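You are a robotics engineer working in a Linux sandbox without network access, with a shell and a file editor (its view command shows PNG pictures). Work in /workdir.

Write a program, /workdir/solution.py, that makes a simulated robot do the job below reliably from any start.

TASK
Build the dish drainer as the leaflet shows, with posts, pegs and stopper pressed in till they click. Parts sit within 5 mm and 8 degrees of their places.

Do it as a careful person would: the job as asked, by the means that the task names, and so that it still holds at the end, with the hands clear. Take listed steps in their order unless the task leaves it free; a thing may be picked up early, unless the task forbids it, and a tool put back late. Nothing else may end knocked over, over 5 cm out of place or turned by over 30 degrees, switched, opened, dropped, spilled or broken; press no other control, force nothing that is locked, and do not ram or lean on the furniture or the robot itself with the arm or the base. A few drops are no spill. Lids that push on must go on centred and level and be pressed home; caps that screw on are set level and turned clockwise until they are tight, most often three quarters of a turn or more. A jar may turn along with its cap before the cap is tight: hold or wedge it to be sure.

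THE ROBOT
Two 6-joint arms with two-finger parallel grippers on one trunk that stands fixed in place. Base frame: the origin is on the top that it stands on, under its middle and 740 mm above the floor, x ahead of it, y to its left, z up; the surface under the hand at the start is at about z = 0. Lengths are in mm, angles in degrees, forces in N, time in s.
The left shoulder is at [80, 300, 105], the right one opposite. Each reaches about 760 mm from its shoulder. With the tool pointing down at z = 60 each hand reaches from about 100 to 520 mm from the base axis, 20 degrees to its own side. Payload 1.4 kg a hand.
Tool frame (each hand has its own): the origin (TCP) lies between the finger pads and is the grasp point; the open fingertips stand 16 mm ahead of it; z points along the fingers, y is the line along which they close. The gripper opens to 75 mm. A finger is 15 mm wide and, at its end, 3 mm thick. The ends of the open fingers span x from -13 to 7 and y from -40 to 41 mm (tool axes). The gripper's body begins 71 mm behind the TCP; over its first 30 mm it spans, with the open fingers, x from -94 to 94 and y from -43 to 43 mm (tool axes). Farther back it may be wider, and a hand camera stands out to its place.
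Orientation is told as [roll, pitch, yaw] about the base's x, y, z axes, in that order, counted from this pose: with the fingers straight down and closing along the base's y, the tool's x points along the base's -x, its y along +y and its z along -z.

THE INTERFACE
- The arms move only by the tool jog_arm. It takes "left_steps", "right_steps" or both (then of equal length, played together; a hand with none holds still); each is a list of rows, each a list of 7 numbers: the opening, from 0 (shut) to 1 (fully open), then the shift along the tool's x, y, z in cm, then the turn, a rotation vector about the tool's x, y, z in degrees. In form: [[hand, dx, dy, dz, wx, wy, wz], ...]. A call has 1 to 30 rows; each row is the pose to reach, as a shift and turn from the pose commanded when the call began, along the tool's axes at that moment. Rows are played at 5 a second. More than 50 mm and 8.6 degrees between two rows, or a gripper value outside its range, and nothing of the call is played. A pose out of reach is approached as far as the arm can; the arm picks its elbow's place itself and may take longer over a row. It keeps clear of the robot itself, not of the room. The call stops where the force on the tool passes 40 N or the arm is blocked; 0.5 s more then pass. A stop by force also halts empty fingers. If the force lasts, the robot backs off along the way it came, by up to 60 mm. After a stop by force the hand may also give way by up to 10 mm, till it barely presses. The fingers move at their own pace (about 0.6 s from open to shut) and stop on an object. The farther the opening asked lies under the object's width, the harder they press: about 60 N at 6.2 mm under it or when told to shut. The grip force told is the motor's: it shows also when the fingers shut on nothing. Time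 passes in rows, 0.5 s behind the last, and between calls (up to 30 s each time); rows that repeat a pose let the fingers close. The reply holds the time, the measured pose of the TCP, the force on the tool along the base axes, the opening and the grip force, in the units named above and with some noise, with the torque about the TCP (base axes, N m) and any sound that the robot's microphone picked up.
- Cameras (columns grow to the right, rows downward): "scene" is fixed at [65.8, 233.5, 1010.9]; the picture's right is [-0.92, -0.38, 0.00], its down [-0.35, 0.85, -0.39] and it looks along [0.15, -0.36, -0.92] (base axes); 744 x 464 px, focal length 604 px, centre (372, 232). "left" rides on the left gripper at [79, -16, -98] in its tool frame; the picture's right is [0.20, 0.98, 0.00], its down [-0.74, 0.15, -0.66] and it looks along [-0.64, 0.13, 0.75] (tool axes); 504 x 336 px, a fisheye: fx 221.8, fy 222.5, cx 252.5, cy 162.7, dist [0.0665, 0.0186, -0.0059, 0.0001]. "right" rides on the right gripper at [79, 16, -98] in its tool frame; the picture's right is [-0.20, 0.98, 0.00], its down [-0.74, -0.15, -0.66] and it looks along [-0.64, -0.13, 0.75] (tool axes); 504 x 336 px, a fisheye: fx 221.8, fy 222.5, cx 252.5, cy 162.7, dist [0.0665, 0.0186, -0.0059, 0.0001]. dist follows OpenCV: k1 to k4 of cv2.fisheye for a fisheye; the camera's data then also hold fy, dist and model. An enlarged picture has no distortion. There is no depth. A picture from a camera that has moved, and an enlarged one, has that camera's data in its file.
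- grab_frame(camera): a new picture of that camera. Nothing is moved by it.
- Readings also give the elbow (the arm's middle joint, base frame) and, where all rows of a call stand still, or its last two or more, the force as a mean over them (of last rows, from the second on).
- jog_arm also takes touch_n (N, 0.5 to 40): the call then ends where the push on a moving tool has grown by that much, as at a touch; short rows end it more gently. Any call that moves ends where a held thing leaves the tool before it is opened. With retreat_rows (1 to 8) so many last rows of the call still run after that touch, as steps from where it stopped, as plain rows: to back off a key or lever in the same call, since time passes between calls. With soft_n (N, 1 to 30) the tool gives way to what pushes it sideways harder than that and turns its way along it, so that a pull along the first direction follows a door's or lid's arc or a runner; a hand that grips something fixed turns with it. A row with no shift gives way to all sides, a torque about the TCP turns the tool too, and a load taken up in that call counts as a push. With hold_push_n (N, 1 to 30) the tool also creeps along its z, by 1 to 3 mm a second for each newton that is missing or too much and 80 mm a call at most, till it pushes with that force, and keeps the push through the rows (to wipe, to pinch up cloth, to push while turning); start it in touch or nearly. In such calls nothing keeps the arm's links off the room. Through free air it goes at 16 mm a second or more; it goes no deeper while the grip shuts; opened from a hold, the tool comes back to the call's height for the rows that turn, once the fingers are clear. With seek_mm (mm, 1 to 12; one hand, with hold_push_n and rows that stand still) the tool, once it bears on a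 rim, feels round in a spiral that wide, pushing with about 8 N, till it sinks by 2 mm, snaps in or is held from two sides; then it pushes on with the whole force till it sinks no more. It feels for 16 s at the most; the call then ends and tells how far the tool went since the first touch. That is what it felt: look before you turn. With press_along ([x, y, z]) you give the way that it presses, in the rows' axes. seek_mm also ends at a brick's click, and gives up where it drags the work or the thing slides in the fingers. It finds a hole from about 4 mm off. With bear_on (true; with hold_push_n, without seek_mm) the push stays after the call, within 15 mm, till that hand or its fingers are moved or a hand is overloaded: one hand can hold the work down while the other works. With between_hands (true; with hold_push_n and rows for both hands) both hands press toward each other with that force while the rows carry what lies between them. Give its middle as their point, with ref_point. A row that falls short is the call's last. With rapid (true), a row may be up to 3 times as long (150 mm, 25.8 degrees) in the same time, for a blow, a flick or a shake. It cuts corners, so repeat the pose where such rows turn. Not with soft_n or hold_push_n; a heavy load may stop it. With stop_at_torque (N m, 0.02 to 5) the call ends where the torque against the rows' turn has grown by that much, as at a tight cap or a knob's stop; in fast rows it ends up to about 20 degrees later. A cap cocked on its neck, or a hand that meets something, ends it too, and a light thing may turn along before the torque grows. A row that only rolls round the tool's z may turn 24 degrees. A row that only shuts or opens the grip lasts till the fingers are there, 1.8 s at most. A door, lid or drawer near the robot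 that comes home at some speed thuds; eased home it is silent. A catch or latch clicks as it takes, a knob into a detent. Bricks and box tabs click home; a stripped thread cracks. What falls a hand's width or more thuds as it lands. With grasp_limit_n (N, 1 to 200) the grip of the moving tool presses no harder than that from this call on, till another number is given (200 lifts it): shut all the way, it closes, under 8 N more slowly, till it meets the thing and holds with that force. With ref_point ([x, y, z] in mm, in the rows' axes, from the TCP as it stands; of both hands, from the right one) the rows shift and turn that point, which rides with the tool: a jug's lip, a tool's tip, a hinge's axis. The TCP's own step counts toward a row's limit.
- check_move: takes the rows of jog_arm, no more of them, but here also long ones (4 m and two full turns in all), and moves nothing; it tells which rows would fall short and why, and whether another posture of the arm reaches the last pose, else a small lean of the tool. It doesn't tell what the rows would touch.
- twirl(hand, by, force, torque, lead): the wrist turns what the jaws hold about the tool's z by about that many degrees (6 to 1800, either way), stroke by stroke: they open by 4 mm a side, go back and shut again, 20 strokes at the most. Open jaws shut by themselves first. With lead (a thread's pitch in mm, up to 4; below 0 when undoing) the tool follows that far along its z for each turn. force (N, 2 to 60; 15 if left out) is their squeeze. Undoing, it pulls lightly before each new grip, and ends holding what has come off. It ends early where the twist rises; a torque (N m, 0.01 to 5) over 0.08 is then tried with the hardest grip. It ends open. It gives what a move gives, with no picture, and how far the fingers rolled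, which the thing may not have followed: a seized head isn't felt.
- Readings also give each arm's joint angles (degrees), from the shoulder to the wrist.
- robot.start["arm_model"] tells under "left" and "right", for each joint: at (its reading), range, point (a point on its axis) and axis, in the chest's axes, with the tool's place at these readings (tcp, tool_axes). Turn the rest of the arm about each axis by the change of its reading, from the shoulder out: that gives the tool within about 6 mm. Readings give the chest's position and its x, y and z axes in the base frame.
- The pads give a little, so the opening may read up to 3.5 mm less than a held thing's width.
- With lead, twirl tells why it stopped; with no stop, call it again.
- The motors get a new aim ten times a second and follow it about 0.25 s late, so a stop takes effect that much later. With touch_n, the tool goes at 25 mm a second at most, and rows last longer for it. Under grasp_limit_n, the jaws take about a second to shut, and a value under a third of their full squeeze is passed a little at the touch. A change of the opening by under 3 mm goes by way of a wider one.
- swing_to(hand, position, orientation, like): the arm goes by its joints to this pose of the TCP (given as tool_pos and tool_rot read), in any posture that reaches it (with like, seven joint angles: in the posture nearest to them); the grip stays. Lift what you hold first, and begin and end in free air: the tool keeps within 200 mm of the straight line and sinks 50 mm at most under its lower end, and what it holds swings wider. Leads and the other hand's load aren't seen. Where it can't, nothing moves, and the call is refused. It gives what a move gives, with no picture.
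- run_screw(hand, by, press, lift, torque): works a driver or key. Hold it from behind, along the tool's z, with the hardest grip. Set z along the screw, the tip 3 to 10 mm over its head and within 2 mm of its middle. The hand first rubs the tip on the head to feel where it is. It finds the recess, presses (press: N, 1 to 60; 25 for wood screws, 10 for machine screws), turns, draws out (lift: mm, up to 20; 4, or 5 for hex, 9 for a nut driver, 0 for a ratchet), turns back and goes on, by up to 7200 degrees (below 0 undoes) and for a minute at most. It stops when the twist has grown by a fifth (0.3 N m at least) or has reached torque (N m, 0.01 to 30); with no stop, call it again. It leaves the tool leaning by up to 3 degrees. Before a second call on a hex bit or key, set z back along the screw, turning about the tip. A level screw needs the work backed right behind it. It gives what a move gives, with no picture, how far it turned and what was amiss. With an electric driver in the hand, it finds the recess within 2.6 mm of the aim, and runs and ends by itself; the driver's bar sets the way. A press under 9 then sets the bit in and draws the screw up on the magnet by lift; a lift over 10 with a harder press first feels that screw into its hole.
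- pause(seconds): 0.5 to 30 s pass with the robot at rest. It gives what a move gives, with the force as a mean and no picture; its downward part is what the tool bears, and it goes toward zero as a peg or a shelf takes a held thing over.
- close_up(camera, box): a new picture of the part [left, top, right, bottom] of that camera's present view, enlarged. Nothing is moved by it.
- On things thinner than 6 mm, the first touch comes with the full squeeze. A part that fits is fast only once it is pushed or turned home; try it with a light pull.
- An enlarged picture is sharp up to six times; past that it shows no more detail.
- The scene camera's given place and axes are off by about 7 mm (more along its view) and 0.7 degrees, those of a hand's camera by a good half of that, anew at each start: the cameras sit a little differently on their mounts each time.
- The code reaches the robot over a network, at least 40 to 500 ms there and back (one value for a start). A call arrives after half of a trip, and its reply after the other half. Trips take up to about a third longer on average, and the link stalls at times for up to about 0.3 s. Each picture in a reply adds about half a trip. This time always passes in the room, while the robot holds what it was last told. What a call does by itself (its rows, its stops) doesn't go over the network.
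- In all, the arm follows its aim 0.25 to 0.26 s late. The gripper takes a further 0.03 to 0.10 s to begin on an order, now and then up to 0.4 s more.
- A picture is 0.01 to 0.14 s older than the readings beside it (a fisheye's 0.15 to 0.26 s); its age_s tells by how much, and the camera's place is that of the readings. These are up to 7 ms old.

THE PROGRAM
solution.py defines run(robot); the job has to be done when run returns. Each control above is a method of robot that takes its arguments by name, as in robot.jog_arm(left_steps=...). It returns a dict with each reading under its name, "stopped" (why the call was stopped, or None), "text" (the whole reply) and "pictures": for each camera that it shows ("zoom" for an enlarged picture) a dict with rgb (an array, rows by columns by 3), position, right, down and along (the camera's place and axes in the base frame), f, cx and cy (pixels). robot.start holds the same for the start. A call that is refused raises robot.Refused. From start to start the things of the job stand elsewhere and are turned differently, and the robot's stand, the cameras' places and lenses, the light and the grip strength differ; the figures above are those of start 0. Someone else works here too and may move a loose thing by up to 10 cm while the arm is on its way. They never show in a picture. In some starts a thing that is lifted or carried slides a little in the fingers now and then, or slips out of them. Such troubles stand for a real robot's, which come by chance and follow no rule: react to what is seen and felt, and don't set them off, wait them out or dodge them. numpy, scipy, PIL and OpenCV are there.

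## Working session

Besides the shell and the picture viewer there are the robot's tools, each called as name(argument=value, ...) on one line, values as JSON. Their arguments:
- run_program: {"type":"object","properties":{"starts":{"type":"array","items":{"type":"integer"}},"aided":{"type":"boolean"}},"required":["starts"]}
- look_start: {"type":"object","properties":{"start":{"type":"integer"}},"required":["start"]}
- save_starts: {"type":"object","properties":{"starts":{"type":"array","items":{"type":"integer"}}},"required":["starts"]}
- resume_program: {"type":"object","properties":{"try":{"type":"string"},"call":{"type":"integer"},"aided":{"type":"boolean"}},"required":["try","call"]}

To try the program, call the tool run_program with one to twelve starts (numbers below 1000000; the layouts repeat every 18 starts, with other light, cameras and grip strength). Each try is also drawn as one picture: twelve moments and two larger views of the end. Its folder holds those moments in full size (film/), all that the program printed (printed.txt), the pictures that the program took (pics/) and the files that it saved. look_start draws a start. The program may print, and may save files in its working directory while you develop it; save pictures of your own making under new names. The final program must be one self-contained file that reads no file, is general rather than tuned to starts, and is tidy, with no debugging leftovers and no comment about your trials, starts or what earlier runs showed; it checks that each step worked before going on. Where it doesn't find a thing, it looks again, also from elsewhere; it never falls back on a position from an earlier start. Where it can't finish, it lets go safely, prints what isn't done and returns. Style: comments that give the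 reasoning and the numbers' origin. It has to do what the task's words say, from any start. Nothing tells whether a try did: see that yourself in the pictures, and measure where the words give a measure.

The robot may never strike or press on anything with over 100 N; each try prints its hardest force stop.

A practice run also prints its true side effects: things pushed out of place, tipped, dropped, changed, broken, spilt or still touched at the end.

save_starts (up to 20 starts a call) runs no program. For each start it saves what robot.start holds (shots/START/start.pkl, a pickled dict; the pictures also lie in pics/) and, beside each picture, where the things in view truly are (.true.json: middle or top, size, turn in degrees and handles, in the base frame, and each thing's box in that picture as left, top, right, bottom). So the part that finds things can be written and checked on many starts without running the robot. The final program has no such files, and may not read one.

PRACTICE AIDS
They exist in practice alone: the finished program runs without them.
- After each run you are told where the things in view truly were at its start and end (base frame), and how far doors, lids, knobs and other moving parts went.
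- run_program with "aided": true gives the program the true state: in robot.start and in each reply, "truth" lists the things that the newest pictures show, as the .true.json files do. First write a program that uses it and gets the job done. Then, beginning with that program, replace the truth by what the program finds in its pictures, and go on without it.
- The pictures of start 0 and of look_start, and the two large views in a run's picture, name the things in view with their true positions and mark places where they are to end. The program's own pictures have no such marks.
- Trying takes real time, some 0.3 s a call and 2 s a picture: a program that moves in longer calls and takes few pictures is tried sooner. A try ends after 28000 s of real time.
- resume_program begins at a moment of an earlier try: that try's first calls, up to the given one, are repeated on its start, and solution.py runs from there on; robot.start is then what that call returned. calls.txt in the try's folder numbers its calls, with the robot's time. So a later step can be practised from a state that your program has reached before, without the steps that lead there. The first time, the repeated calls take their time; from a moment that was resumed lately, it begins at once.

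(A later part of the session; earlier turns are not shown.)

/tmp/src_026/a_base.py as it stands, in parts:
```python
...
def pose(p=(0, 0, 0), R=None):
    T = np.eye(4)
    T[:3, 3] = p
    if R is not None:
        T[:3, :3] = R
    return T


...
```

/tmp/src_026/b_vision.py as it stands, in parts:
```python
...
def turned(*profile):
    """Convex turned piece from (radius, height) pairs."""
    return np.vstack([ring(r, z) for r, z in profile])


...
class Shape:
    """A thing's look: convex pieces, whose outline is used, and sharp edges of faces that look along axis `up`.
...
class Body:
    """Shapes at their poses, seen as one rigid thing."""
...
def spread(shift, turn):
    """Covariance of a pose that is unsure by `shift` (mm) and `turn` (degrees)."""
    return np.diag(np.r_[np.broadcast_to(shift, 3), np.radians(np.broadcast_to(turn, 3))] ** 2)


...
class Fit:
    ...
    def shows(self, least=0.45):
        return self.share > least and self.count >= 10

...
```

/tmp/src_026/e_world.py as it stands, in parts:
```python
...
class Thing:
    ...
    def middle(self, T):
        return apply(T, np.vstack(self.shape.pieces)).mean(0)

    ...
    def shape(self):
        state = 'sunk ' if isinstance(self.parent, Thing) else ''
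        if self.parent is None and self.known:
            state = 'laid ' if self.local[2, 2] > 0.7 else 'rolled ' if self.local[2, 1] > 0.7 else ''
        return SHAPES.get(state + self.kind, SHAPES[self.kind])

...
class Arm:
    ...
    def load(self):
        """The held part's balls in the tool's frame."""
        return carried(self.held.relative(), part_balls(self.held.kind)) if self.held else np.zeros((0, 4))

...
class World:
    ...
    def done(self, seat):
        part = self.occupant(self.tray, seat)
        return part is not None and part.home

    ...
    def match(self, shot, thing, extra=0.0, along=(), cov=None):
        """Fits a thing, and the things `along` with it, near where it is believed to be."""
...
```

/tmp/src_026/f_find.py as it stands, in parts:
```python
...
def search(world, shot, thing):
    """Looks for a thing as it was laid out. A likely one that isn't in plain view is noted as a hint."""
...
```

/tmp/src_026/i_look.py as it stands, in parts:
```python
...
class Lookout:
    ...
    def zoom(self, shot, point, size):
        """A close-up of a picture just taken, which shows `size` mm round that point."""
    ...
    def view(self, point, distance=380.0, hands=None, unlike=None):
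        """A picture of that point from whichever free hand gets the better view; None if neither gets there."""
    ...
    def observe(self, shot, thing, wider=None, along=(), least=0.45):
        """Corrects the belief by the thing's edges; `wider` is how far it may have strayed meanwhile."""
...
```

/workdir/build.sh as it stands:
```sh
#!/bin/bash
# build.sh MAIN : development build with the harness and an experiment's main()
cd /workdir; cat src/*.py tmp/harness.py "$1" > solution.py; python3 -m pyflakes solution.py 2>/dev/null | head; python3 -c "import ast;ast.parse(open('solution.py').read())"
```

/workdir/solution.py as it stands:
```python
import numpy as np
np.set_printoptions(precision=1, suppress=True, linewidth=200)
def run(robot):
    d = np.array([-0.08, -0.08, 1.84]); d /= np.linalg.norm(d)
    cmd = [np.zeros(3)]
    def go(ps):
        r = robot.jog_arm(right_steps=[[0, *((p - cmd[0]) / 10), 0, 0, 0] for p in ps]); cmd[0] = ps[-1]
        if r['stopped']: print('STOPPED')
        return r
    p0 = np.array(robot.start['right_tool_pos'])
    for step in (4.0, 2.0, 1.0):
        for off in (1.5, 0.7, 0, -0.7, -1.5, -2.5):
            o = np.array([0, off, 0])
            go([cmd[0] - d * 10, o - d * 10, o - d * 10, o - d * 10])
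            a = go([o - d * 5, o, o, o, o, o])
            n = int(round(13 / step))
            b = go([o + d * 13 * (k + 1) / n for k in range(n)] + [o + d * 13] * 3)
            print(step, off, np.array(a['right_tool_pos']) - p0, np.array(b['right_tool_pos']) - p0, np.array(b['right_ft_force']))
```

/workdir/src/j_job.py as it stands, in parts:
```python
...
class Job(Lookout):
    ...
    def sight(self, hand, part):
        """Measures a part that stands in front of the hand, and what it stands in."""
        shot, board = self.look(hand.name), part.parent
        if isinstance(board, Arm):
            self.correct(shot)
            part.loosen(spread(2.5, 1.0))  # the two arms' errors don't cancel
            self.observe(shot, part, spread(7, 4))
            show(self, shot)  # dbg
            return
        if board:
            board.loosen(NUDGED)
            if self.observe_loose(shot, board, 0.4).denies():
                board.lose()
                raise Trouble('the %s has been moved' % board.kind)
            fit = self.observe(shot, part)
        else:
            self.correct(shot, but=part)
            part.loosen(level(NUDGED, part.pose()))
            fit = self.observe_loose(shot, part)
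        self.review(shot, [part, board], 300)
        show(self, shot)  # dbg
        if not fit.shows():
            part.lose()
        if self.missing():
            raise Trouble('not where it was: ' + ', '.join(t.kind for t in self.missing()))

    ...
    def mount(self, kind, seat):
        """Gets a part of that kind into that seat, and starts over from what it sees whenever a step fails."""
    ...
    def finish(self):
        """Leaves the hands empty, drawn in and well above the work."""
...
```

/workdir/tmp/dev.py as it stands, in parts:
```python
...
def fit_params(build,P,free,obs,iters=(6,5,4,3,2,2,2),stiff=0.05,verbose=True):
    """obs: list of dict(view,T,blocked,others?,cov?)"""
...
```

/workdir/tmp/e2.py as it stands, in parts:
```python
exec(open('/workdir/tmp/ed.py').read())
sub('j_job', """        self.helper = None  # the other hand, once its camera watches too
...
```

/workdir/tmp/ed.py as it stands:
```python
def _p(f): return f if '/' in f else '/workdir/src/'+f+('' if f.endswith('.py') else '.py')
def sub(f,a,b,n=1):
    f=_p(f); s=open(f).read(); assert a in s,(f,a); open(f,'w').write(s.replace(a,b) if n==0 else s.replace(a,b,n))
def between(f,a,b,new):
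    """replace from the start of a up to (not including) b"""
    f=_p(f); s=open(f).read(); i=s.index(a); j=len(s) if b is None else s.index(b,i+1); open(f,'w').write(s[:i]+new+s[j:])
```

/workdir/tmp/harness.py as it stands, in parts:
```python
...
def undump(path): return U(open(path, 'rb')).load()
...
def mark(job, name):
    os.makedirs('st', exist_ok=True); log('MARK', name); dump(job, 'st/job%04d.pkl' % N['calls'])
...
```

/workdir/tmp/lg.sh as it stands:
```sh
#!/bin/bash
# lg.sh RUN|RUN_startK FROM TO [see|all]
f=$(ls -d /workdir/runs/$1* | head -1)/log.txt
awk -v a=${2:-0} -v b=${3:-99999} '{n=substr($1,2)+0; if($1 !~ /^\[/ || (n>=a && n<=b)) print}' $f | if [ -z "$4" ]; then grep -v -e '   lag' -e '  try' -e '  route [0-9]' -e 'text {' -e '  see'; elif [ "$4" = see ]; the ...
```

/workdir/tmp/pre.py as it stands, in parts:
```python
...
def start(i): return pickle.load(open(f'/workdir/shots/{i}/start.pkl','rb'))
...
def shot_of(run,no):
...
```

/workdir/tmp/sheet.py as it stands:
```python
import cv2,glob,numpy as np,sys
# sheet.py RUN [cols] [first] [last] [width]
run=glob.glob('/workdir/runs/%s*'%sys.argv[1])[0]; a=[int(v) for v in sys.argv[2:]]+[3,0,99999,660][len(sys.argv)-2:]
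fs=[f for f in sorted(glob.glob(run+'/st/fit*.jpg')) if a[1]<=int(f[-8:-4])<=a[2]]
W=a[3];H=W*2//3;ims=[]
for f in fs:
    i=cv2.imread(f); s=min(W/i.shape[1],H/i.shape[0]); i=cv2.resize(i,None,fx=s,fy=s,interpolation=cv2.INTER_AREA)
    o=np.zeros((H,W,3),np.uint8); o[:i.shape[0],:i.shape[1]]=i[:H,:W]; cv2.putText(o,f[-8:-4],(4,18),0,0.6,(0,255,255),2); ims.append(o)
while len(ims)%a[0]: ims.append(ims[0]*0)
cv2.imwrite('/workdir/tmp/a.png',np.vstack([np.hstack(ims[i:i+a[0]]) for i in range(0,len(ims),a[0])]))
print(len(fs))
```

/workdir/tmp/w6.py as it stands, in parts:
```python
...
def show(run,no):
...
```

View /workdir/tmp/a.png

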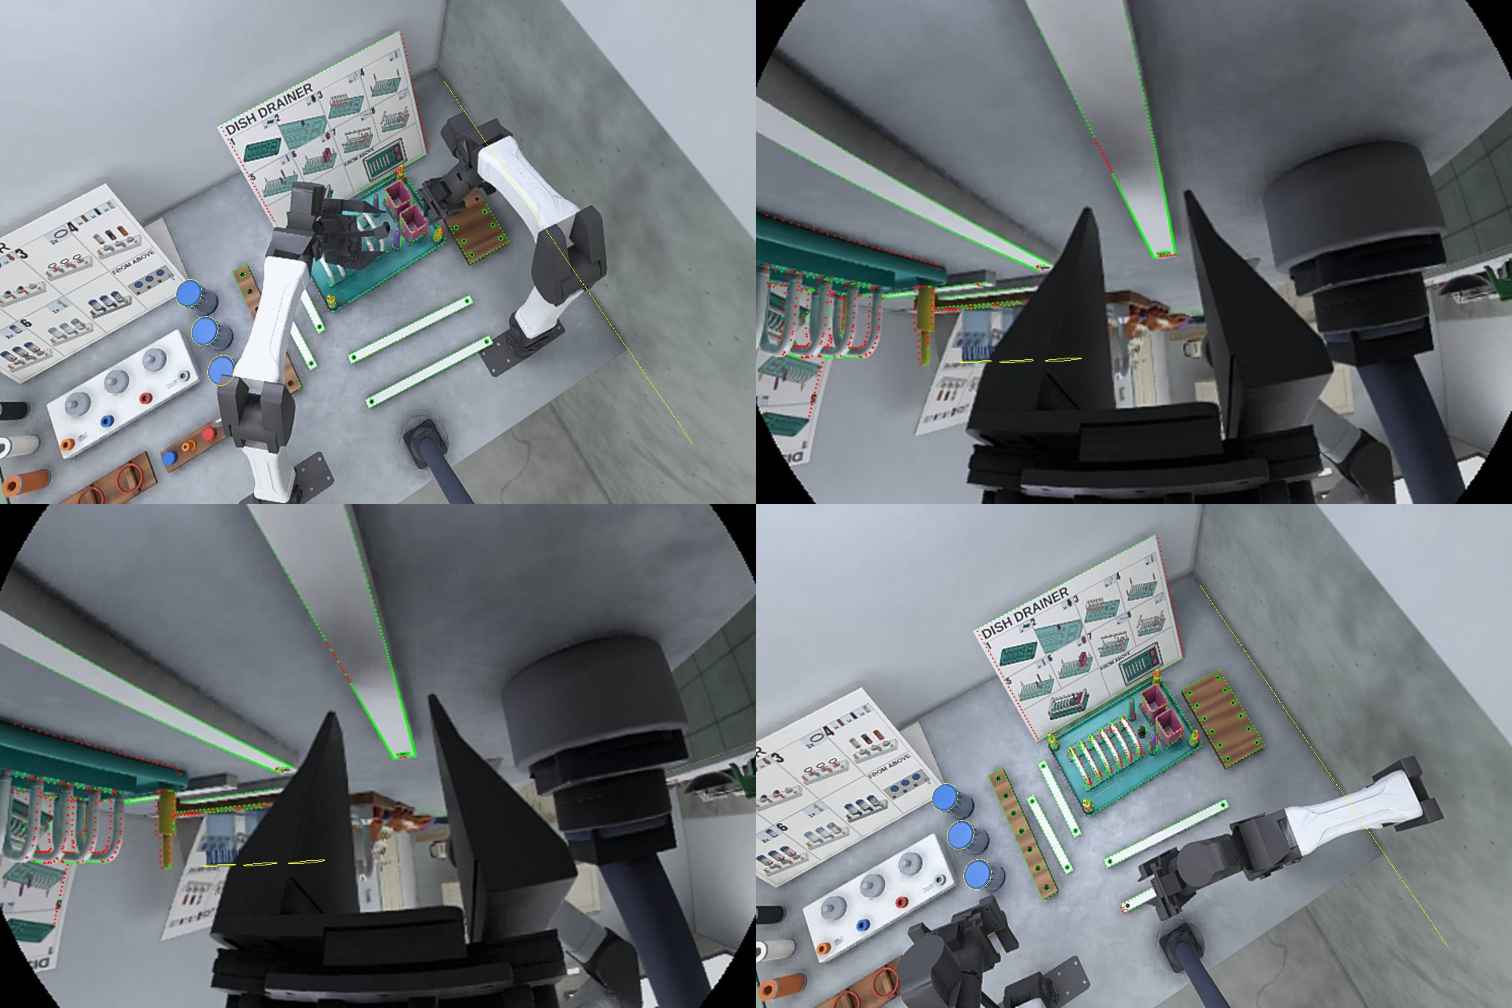

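```bash
cd /workdir && cat > tmp/m5.py <<'E'
CASES = {('026_start57', 33): [0], ('026_start55', 409): [15, 16], ('026_start59', 348): [15, 16]}
def main(robot):
    for (name, call), seats in CASES.items():
        rec = {r[0]: r for r in pickle.load(open('/workdir/runs/%s/rec.pkl' % name, 'rb'))}
        t = [rec[k][3].get('t') for k in range(call, call - 5, -1) if rec[k][3].get('t') is not None][0]
        if abs(t - robot.start.get('t', -99)) < 4:
            break
    else:
        print('no case', robot.start.get('t')); return
    N['calls'] = call
    job = undump('/workdir/runs/%s/st/job%04d.pkl' % (name, call))
    for k in seats:
        job.mount(*SEATS[k]); mark(job, 'done %d' % k)
        print(k, job.world.done(SEATS[k][1]))
    job.finish()
E
./build.sh tmp/m5.py; python3 -c "
import pickle
rec={r[0]:r for r in pickle.load(open('/workdir/runs/026_start57/rec.pkl','rb'))}
print([(k,rec[k][1],rec[k][3].get('t')) for k in range(30,35)])"
```

```text
[(30, 'jog_arm', 87.9), (31, 'grab_frame', None), (32, 'jog_arm', 98.0), (33, 'grab_frame', None), (34, 'grab_frame', None)]
```

resume_program(try="026_start57", call=32)

```text
start 57: the program ran to its end; ended at 221 s after 46 calls; force stops 0; side effects: none; picture: runs/029_start57/film.png
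truly, at the start (base frame, mm): drip tray middle [354.0, -351.0, 11.0], turned -86.0 degrees; plate hoop middle [259.0, -601.0, 47.0], turned 3.0 degrees; plate hoop middle [295.0, -599.0, 47.0], turned 3.0 degrees; plate hoop middle [331.0, -597.0, 47.0], turned 3.0 degrees; plate hoop middle [366.0, -595.0, 47.0], turned 3.0 degrees; plate hoop middle [402.0, -594.0, 47.0], turned 3.0 degrees; plate hoop middle [438.0, -592.0, 47.0], turned 3.0 degrees; cutlery cup middle [96.0, -581.0, 40.0], turned 134.0 degrees; cutlery cup middle [315.0, -706.0, 40.0], turned 88.0 degrees; long rail middle [181.0, -360.0, 7.0], turned -89.0 degrees; short rail middle [-14.0, -210.0, 7.0], turned -90.0 degrees; long rail middle [217.0, -360.0, 7.0], turned -90.0 degrees; short rail middle [349.0, -130.0, 7.0], turned -1.0 degrees; corner post middle [231.0, -61.0, 50.0], turned 94.0 degrees; corner post middle [275.0, -58.0, 50.0], turned 94.0 degrees; corner post middle [319.0, -55.0, 50.0], turned 94.0 degrees
truly, at the end (base frame, mm): drip tray middle [354.0, -351.0, 11.0], turned -86.0 degrees; plate hoop middle [259.0, -601.0, 47.0], turned 3.0 degrees; plate hoop middle [295.0, -599.0, 47.0], turned 3.0 degrees; plate hoop middle [331.0, -597.0, 47.0], turned 3.0 degrees; plate hoop middle [366.0, -595.0, 47.0], turned 3.0 degrees; plate hoop middle [402.0, -594.0, 47.0], turned 3.0 degrees; plate hoop middle [438.0, -592.0, 47.0], turned 3.0 degrees; cutlery cup middle [96.0, -581.0, 40.0], turned 134.0 degrees; cutlery cup middle [315.0, -706.0, 40.0], turned 88.0 degrees; long rail middle [181.0, -360.0, 7.0], turned -89.0 degrees; short rail middle [-14.0, -210.0, 7.0], turned -90.0 degrees; long rail middle [217.0, -360.0, 7.0], turned -90.0 degrees; short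 rail middle [349.0, -130.0, 7.0], turned -1.0 degrees; corner post middle [231.0, -61.0, 50.0], turned 94.0 degrees; corner post middle [275.0, -58.0, 50.0], turned 94.0 degrees; corner post middle [319.0, -55.0, 50.0], turned 94.0 degrees
stopper: the fingers missed the stopper
0 True
```

```bash
cd /workdir && bash tmp/lg.sh 029_start57 0 999 | cut -c1-200; python3 tmp/sheet.py 029 3 0 999 500
```

```text
[34 77] PLAN stopper left 17.4 [ 0.  0. -5.] [-0.5   0.    0.87] [ 191.05 -170.79   38.  ] [ 0. -0. -1.] 16 
[35 80]  near 3.4 9.4
[39 91]  pre [-0.63  1.28  0.12  0.16 -0.16  0.24]
[40 94]  at [-1.11 -0.19 -1.6  -0.29 -0.01  0.15] [ 3.4 -5.7  1.4]
[41 96]  shut 8.5 [-0.4  -0.03 -0.56 -0.32  0.05  0.23] [-1.6  3.   0. ]
[42 98] PLAN stopper right 5.9 [ 0.  0. 38.] [ 0.17  0.   -0.98] [ 190.89 -170.12   63.55] [-0.  0. -1.] 12 HANDOVER
[46 120]  near 3.8 40.0
[49 130]  pre [-1.31 -1.37  0.46  0.36 -0.14 -0.1 ]
[50 135]  at [-0.45  0.15 -0.7   0.08 -0.19  0.23] [-1.1 -3.5  0.8]
[51 137]  shut 18.2 [-0.35 -1.54 -0.94  0.06 -0.27  0.34] [-1.2 -3.3 -0.4]
[53 142] TROUBLE the fingers missed the stopper
[53 142] MARK trouble
[56 146] PLAN stopper right 5.9 [ 0.  0. 38.] [ 0.17  0.   -0.98] [250.43  82.02 289.27] [-0.27 -0.94 -0.19] 12 HANDOVER
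[60 159]  near 4.1 40.0
[62 166]  pre [-1.49  0.3  -0.04  0.11  0.01  0.24]
[63 171]  at [-1.21  1.43  0.58 -0.08 -0.41 -0.09] [-2.  -5.  -1.8]
[64 173]  shut 14.5 [-1.22 -1.37  0.42  0.11 -0.45 -0.14] [-1.  -6.6  0.3]
[66 176]  put cost [0.]
[66 176]  near 2.3 14.0
[69 191]   WIDER stopper 0.61 17
[69 191]  tips [[-12.0, -3.3, 34.8]] 0.85
[70 195]  aim  [[1.3, -1.0, 18.7]]
[71 197]  tips [[0.9, -0.2, 18.8]] 0.84
[72 201]  sunk [[0.1, 0.8, 12.4]] [-0.2 -0.4  1. ]
[73 205]  pushed [[0.0, 0.0, 0.1]] [ 0.5 -1.5  6.7] True
[73 205]  in [[0.0, 0.0, 0.1]] [ 0.5 -1.5  6.7] True
[76 209] MARK done 0
9
```

```bash
cd /workdir && ls runs/029_start57/st | grep fit | tr '\n' ' '; bash tmp/lg.sh 029_start57 43 69 see | grep stopper | cut -c1-200; python3 - <<'E'
import cv2, numpy as np,glob
fs=[f for f in sorted(glob.glob('/workdir/runs/029_start57/st/fit*.jpg')) if 44<=int(f[-8:-4])<=70]
fs=[f for f in fs if cv2.imread(f).shape[0]==672]
print(fs)
ims=[cv2.resize(cv2.imread(f)[50:470,260:760],(500,420)) for f in fs[:6]]
while len(ims)<6: ims.append(ims[0]*0)
cv2.imwrite('/workdir/tmp/a.png',np.vstack([np.hstack(ims[:3]),np.hstack(ims[3:])]))
E
```

```text
fit0034.jpg fit0039.jpg fit0045.jpg fit0049.jpg fit0056.jpg fit0059.jpg fit0062.jpg fit0069.jpg fit0071.jpg [45 117]   see left stopper 0.98 42 [-0.77 -0.37 -1.15 -0.28 -0.53 -0.02] [249.01  82.12 289.14] True
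[49 130]   see right stopper 0.7 7 [-0.05  3.08 -1.11  0.06  0.08 -0.13] [249.59  81.96 289.76] False
[53 142] TROUBLE the fingers missed the stopper
[56 146] PLAN stopper right 5.9 [ 0.  0. 38.] [ 0.17  0.   -0.98] [250.43  82.02 289.27] [-0.27 -0.94 -0.19] 12 HANDOVER
[59 156]   see left stopper 0.86 36 [-0.94  0.28  0.43  0.17  0.32  0.  ] [251.37  82.37 287.86] True
[62 166]   see right stopper 0.62 8 [ 1.65  3.42 -1.47  0.11  0.22 -0.14] [251.48  82.31 288.36] False
[69 191]   WIDER stopper 0.61 17
[69 191]   see right stopper 0.86 25 [-7.92 -0.1   4.02 -0.12  1.99 -0.11] [ 360.49 -392.35   41.6 ] True
['/workdir/runs/029_start57/st/fit0045.jpg', '/workdir/runs/029_start57/st/fit0049.jpg', '/workdir/runs/029_start57/st/fit0059.jpg', '/workdir/runs/029_start57/st/fit0062.jpg', '/workdir/runs/029_start57/st/fit0069.jpg']
```

View /workdir/tmp/a.png

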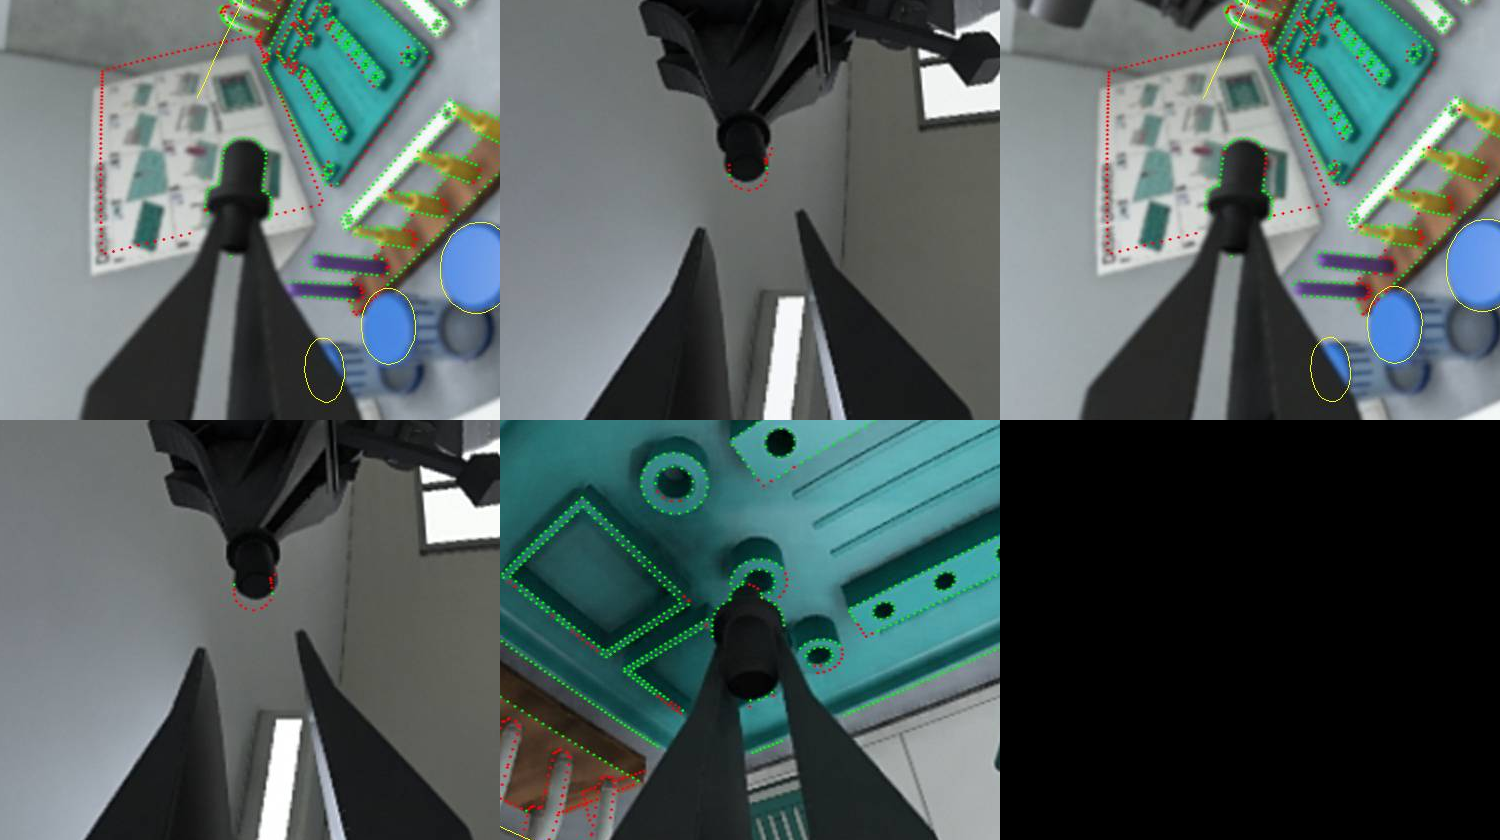

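```bash
cd /workdir && python3 - <<'E'
exec(open('/workdir/tmp/ed.py').read())
sub('src/j_job.py','''            self.observe(shot, part, spread(7, 4))
            show(self, shot)  # dbg
''','''            if not self.observe(shot, part, spread(7, 4)).shows():  # too little of it shows beside the giver's fingers
                shot = self.zoom(shot, part.middle(part.pose()), 45)
                self.observe(shot, part, spread(7, 4))
            show(self, shot)  # dbg
''')
E
./build.sh tmp/m5.py
```

```text
(no output)
```

resume_program(try="026_start57", call=32)

```text
start 57: the program ran to its end; ended at 379 s after 104 calls; force stops 0; side effects: none; picture: runs/030_start57/film.png
truly, at the start (base frame, mm): drip tray middle [354.0, -351.0, 11.0], turned -86.0 degrees; plate hoop middle [259.0, -601.0, 47.0], turned 3.0 degrees; plate hoop middle [295.0, -599.0, 47.0], turned 3.0 degrees; plate hoop middle [331.0, -597.0, 47.0], turned 3.0 degrees; plate hoop middle [366.0, -595.0, 47.0], turned 3.0 degrees; plate hoop middle [402.0, -594.0, 47.0], turned 3.0 degrees; plate hoop middle [438.0, -592.0, 47.0], turned 3.0 degrees; cutlery cup middle [96.0, -581.0, 40.0], turned 134.0 degrees; cutlery cup middle [315.0, -706.0, 40.0], turned 88.0 degrees; long rail middle [181.0, -360.0, 7.0], turned -89.0 degrees; short rail middle [-14.0, -210.0, 7.0], turned -90.0 degrees; long rail middle [217.0, -360.0, 7.0], turned -90.0 degrees; short rail middle [349.0, -130.0, 7.0], turned -1.0 degrees; corner post middle [231.0, -61.0, 50.0], turned 94.0 degrees; corner post middle [275.0, -58.0, 50.0], turned 94.0 degrees; corner post middle [319.0, -55.0, 50.0], turned 94.0 degrees
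truly, at the end (base frame, mm): drip tray middle [354.0, -351.0, 11.0], turned -86.0 degrees; plate hoop middle [259.0, -601.0, 47.0], turned 3.0 degrees; plate hoop middle [295.0, -599.0, 47.0], turned 3.0 degrees; plate hoop middle [331.0, -597.0, 47.0], turned 3.0 degrees; plate hoop middle [366.0, -595.0, 47.0], turned 3.0 degrees; plate hoop middle [402.0, -594.0, 47.0], turned 3.0 degrees; plate hoop middle [438.0, -592.0, 47.0], turned 3.0 degrees; cutlery cup middle [96.0, -581.0, 40.0], turned 134.0 degrees; cutlery cup middle [315.0, -706.0, 40.0], turned 88.0 degrees; long rail middle [181.0, -360.0, 7.0], turned -89.0 degrees; short rail middle [-14.0, -210.0, 7.0], turned -90.0 degrees; long rail middle [217.0, -360.0, 7.0], turned -90.0 degrees; short rail middle [349.0, -130.0, 7.0], turned -1.0 degrees; corner post middle [231.0, -61.0, 50.0], turned 94.0 degrees; corner post middle [275.0, -58.0, 50.0], turned 94.0 degrees; corner post middle [319.0, -55.0, 50.0], turned 94.0 degrees
stopper: the fingers missed the stopper
stopper: the fingers missed the stopper
0 True
```

```bash
cd /workdir && bash tmp/lg.sh 030_start57 40 999 see | grep -v -E "see (left|right|scene) (tray|rack|holder|long|short|cup)" | cut -c1-200;  python3 - <<'E'
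import cv2, numpy as np,glob
fs=[f for f in sorted(glob.glob('/workdir/runs/030_start57/st/fit*.jpg')) if 44<=int(f[-8:-4])<=200]
print([(f[-8:-4],cv2.imread(f).shape[:2]) for f in fs])
E
```

```text
[40 31]  at [-0.16 -2.28 -0.89  0.39  0.12 -0.15] [-1.3  3.6 -0.7]
[41 35]  at [-1.67  0.49 -2.6  -0.47 -0.16  0.37] [ 2.6 -5.6  0.7]
[42 36]  shut 8.0 [ 0.72 -0.18 -0.12 -0.09 -0.08  0.3 ] [ 0.7 -1.   1. ]
[43 39] PLAN stopper right 5.9 [ 0.  0. 38.] [ 0.17  0.   -0.98] [ 190.35 -168.55   63.44] [-0.  0. -1.] 12 HANDOVER
[46 57]   see left stopper 0.93 39 [-1.35 -0.32 -1.73 -0.09 -1.62 -0.01] [250.48  82.78 286.99] True
[47 60]  near 3.7 40.0
[49 71]   see right stopper 0.8 8 [ 0.93  3.51 -1.49  0.04  0.12 -0.15] [250.48  82.67 287.47] False
[50 74]   WIDER stopper 0.72 38
[50 74]   see right stopper 0.98 52 [ 1.94 16.54 16.02 -0.97  1.49  0.07] [240.7   72.02 271.76] True
[50 74]  pre [ 14.31   2.34 -18.45   1.83  -1.     0.08]
[52 80]   see right stopper 0.92 12 [ 0.11  1.04 -0.67 -0.17 -0.06 -0.01] [240.55  72.92 271.07] True
[52 80]  pre [-0.04  0.23 -0.05  0.05 -0.41  0.22]
[53 86]  at [-2.08  1.4   0.57 -0.13 -0.47  0.03] [ 0.3 -1.6 -1.2]
[54 88]  shut 0.2 [-4.74  2.34  0.73 -0.22 -0.65 -0.31] [ 0.1  0.6 -0.5]
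[56 94] TROUBLE the fingers missed the stopper
[56 94] MARK trouble
[59 99] PLAN stopper right 5.9 [ 0.  0. 38.] [ 0.17  0.   -0.98] [240.88  72.72 272.6 ] [-0.28 -0.94 -0.2 ] 12 HANDOVER
[62 110]   see left stopper 0.05 3 [ 0.6  -3.48 -1.03 -0.34 -0.05 -0.01] [251.35  84.74 292.07] False
[63 113]  near 3.6 40.0
[65 123]   see right stopper 0.0 0 [0. 0. 0. 0. 0. 0.] [251.43  84.5  292.51] False
[66 126]   see right stopper 0.7 14 [ 0.71  0.75  0.7   0.2  -0.16 -0.01] [250.46  84.14 291.99] True
[66 126]  pre [ 3.56  4.41 -2.69 -0.41  0.75  0.65]
[67 133]  at [-2.03  0.12  2.94 -0.21 -1.91 -0.3 ] [ -4.2 -10.3  -3.5]
[68 140]  at [-1.32  0.21  2.2  -0.02 -2.28 -0.25] [-3.8 -9.9 -2.6]
[69 142]  shut 0.1 [-1.63  5.2   2.38 -0.81 -2.94  0.04] [ -3.  -11.3  -4.4]
[71 149] TROUBLE the fingers missed the stopper
[71 149] MARK trouble
[74 155]   see left stopper 0.04 2 [ 0.66 -2.91 -1.03  0.1  -0.33 -0.01] [251.14  84.91 291.96] False
[74 155] SET DOWN False [120.    0.   57.7] [ 0.07 -0.34 -0.94]
[89 206]   lead stopper [127.06  48.81  13.61] [-0.16 -0.97 -0.18] 1.0 [(1.0, 19)] True (np.float64(1.0), np.False_)
[89 206]   lead stopper [124.9   47.16  27.14] [-0.16 -0.97 -0.17] 0.85 [(0.95, 19)] False False
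[89 206]   lead stopper [121.42  20.06  38.  ] [-0.  0. -1.] 1.0 [(0.67, 18)] True (np.float64(0.6666666666666666), np.False_)
[89 206]   lead stopper [118.98  19.19  50.98] [ 0.02 -0.04 -1.  ] 0.85 [(0.72, 18)] False False
[89 206]   lead stopper [117.82   6.03  13.61] [ 0.21  0.96 -0.18] 1.0 [(0.63, 19)] True (np.float64(0.631578947368421), np.False_)
[89 206]   lead stopper [121.46  20.07  38.  ] [ 0. -0. -1.] 1.0 [(0.56, 18)] True (np.float64(0.5555555555555556), np.False_)
[89 206]  look at [124.2   31.85  10.45] ['stopper']
[92 218]   lead stopper [127.03  48.93  13.61] [-0.14 -0.97 -0.18] 1.0 [(0.88, 25), (1.0, 19)] True (np.float64(1.0899999999999999), True)
[92 218]   lead stopper [121.51  19.88  38.  ] [-0.  0. -1.] 1.0 [(0.07, 27), (0.53, 19)] True False
[92 218]   lead stopper [117.11  11.74  13.61] [ 0.22  0.96 -0.18] 1.0 [(0.15, 26), (0.65, 17)] True False
[92 218]   lead stopper [127.38  48.86  13.61] [-0.17 -0.97 -0.18] 1.0 [(0.88, 26), (0.95, 19)] True (np.float64(1.065991902834008), True)
[92 218]   lead stopper [127.39  48.89  14.81] [-0.17 -0.97 -0.16] 0.85 [(0.88, 26), (0.95, 19)] True (np.float64(0.9285931174089068), True)
[92 218]   lead stopper [127.39  48.13  12.65] [0.18 0.07 0.98] 0.85 [(0.81, 26), (0.11, 18)] False False
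[92 218]   lead stopper [132.68  52.31  49.87] [-0. -0. -1.] 0.85 [(0.24, 29), (0.0, 18)] False False
[92 220] PLAN stopper right 28.0 [10.36  0.   35.98] [-0.87  0.   -0.5 ] [127.03  48.93  13.61] [-0.14 -0.97 -0.18] 18 
[93 224]  near 3.5 23.8
[97 236]   see right stopper 0.82 28 [-2.85 -4.43  0.26 -0.    0.22 -0.1 ] [123.39  48.95  15.91] True
[97 236]  pre [-0.11  3.76 -1.95  0.25 -0.25  0.24]
[98 240]  at [ 0.97  0.84  0.28 -0.36  0.02 -0.08] [-0.2 -3.1  0.2]
[99 242]  shut 14.2 [ 1.79  0.95 -0.42 -0.42  0.12 -0.27] [1.6 3.  0.5]
[100 244] PLAN stopper left 4.6 [ 0.  0. -5.] [0. 0. 1.] [125.51  51.88  43.26] [-0.15 -0.97 -0.2 ] 12 HANDOVER
[102 253]   see right stopper 1.0 8 [ 1.39  0.17 -1.15  0.16  1.67 -0.  ] [324.69  69.1  283.93] False
[103 255]  near 4.9 35.9
[105 264]   see left stopper 0.95 19 [-4.31 -3.53 -0.91 -0.4   4.04  0.17] [329.33  71.18 287.01] True
[105 264]  pre [-8.26 -3.05 -1.42 -0.36  4.    0.04]
[107 270]   see left stopper 0.94 16 [-0.35 -0.32  0.22 -0.18  0.28 -0.01] [329.97  71.17 287.35] True
[107 270]  pre [ 0.75  1.04 -0.3  -0.34  0.27 -0.03]
[108 276]  at [-0.72 -1.66  0.97  0.11 -0.09  0.4 ] [-0.3  0.6  0.7]
[109 278]  shut 8.6 [-0.63 -0.13  1.01 -0.1  -0.03  0.21] [0.3 0.6 2.5]
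[111 283] PLAN stopper right 6.1 [ 0.  0. 38.] [ 0.17  0.   -0.98] [330.25  71.33 286.3 ] [ 0.4  -0.79 -0.46] 12 HANDOVER
[114 298]   see left stopper 0.78 25 [0.97 0.08 1.24 0.25 1.57 0.  ] [292.76 -30.86 275.85] True
[115 301]  near 2.4 40.0
[117 308]   see right stopper 0.68 13 [ 1.67 -2.52 -1.5   0.1  -0.2   0.04] [290.57 -30.37 275.38] True
[117 308]  pre [ 5.3  -2.38  3.23  1.02  0.28  0.64]
[118 315]  at [ 1.06 -2.01  0.81  0.06 -0.18 -0.49] [ 2.4 -1.4  0.5]
[119 323]  at [-0.32 -0.26 -0.23  0.34 -0.14  0.11] [ 3.1 -0.9  0.6]
[120 325]  shut 14.5 [-0.24 -0.46 -0.45  0.26 -0.21  0.02] [-0.9 -2.   1. ]
[122 329]  put cost [0.02]
[122 329]  near 1.9 14.0
[125 346]   see right stopper 0.79 23 [-4.76  0.28  1.73  0.6   3.78  0.01] [ 363.   -392.79   37.13] True
[125 346]  tips [[-11.3, 1.1, 30.4]] 0.97
[126 350]  aim  [[-0.6, -0.3, 18.1]]
[127 352]  tips [[-1.7, -0.3, 17.8]] 0.97
[128 356]  aim  [[1.0, -0.2, 17.6]]
[129 359]  tips [[0.6, -0.4, 17.5]] 0.97
[130 362]   text {'touch_n': 12} | 
[130 362]  sunk [[0.7, -0.4, 10.2]] [0.9 0.2 2.1]
[131 366]   text {'hold_push_n': 5, 'press_along': [0.19065301996202666, 0.00101926556772684, 0.9816569599799421]} | heard: snap
[131 366]  pushed [[1.5, -0.8, -1.6]] [-2.   1.2  8. ] True
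[131 366]  in [[1.5, -0.8, -1.6]] [-2.   1.2  8. ] True
[134 371] MARK done 0
[('0046', (672, 1008)), ('0050', (1008, 1008)), ('0052', (672, 1008)), ('0059', (928, 1488)), ('0062', (672, 1008)), ('0066', (1008, 1008)), ('0081', (928, 1488)), ('0089', (928, 1488)), ('0092', (672, 1008)), ('0097', (672, 1008)), ('0102', (672, 1008)), ('0105', (672, 1008)), ('0107', (672, 1008)), ('0114', (672, 1008)), ('0117', (672, 1008)), ('0125', (672, 1008)), ('0127', (672, 1008)), ('0129', (672, 1008))]
```

```bash
cd /workdir && python3 - <<'E'
import cv2, numpy as np,glob
d='/workdir/runs/030_start57/st/fit%04d.jpg'
ims=[]
for n in (46,50,52,62,66,117):
    im=cv2.imread(d%n)
    ims.append(cv2.resize(im if im.shape[0]==1008 else im[20:440,290:710],(460,460)))
cv2.imwrite('/workdir/tmp/a.png',np.vstack([np.hstack(ims[:3]),np.hstack(ims[3:])]))
E
```

```text
(no output)
```

View /workdir/tmp/a.png

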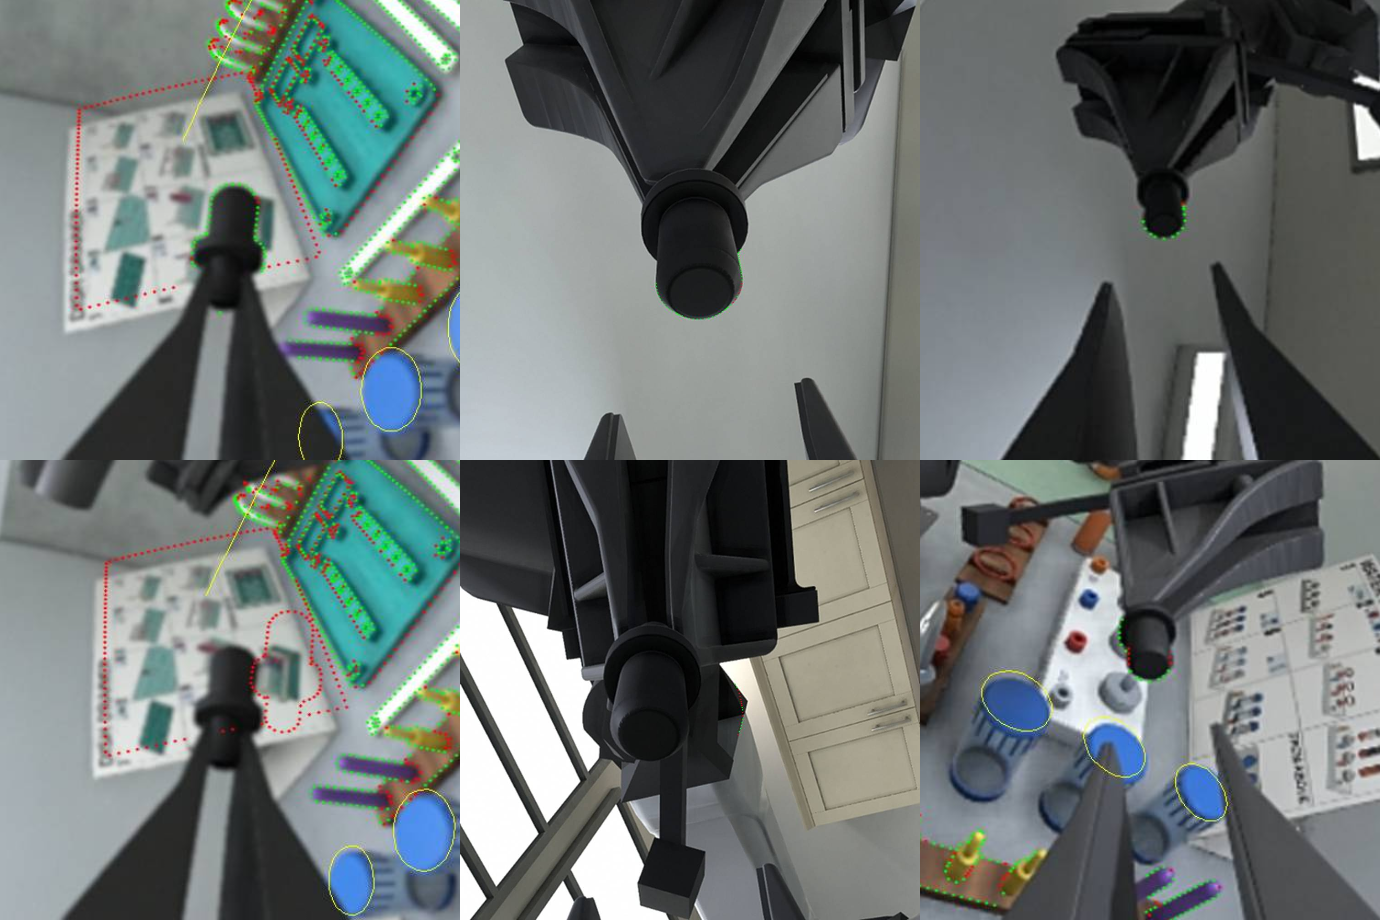

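```bash
cd /workdir && export OMP_NUM_THREADS=1 OPENBLAS_NUM_THREADS=1 && cat > tmp/z4.py <<'E'
exec(open('/workdir/tmp/pre.py').read())
import re,collections
def log(*a): pass
acc=collections.defaultdict(list)
for d in sorted(glob.glob('/workdir/runs/026_*')):
    for l in open(d+'/log.txt'):
        m=re.search(r'PLAN (\w+( rail)?) ',l)
        if m: kind=m.group(1)
        m=re.search(r'shut (\S+)',l)
        if m: acc[kind].append(float(m.group(1)))
for k,v in acc.items(): print(k,np.percentile(v,[10,50,90]))
obs=[]
for d in sorted(glob.glob('/workdir/runs/026_*')):
    for l in open(d+'/log.txt'):
        m=re.search(r'\[(\d+) \d+\]   see (left|right) stopper (\S+) (\d+) ',l)
        if m and float(m.group(3))>0.75 and int(m.group(4))>27:
            w,s=shot_of(d.split('/')[-1],int(m.group(1)))
            p=w.all('stopper')[0]
            if not p.known or isinstance(p.parent,Thing): continue
            fit=w.match(s,p)
            if fit.share>0.7: obs.append(dict(view=s.view,T=fit.T,blocked=s.blocked,prior=fit.T,cov=spread(1.5,1.5)))
print(len(obs))
def build(P): return Body(Shape('black',[PLUG_PIECE,turned((P['fr'],PLUG),(P['fr'],P['fz'])),turned((P['r0'],P['fz']),(P['r1'],P['z1']),(P['r2'],P['z2']))]))
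P=dict(fr=10.5,fz=18,r0=7.2,r1=7.2,z1=36,r2=6,z2=38)
fit_params(build,P,['fr','fz','r0','r1','z2','r2'],obs,(3,2,2,2))
w,s=shot_of('030_start57',50)
cv2.imwrite('tmp/a.png',cv2.resize((np.clip(s.view.img[130:380,140:390],0,1)**0.5*255).astype(np.uint8),(750,750),interpolation=cv2.INTER_CUBIC)[...,::-1])
E
python3 tmp/z4.py
```

```text
stopper [14.  14.2 14.4]
hoop [8.5 8.7 8.9]
post [14.4  14.6  14.73]
peg [13.39 14.   14.2 ]
cup [ 1.9   2.2  52.66]
long rail [16.8 17.  17.1]
short rail [16.7 17.  17.2]
17
3 [0.9  0.33] 0.4866436536532858
2 [0.96 0.19] 0.12262109979670865
2 [0.96 0.19] 0.07429932222838334
2 [0.96 0.19] 0.013383468713626024
fr=10.51(0.07) fz=18.21(0.24) r0=7.43(0.20) r1=7.81(0.10) z2=38.17(0.35) r2=6.10(0.43)
```

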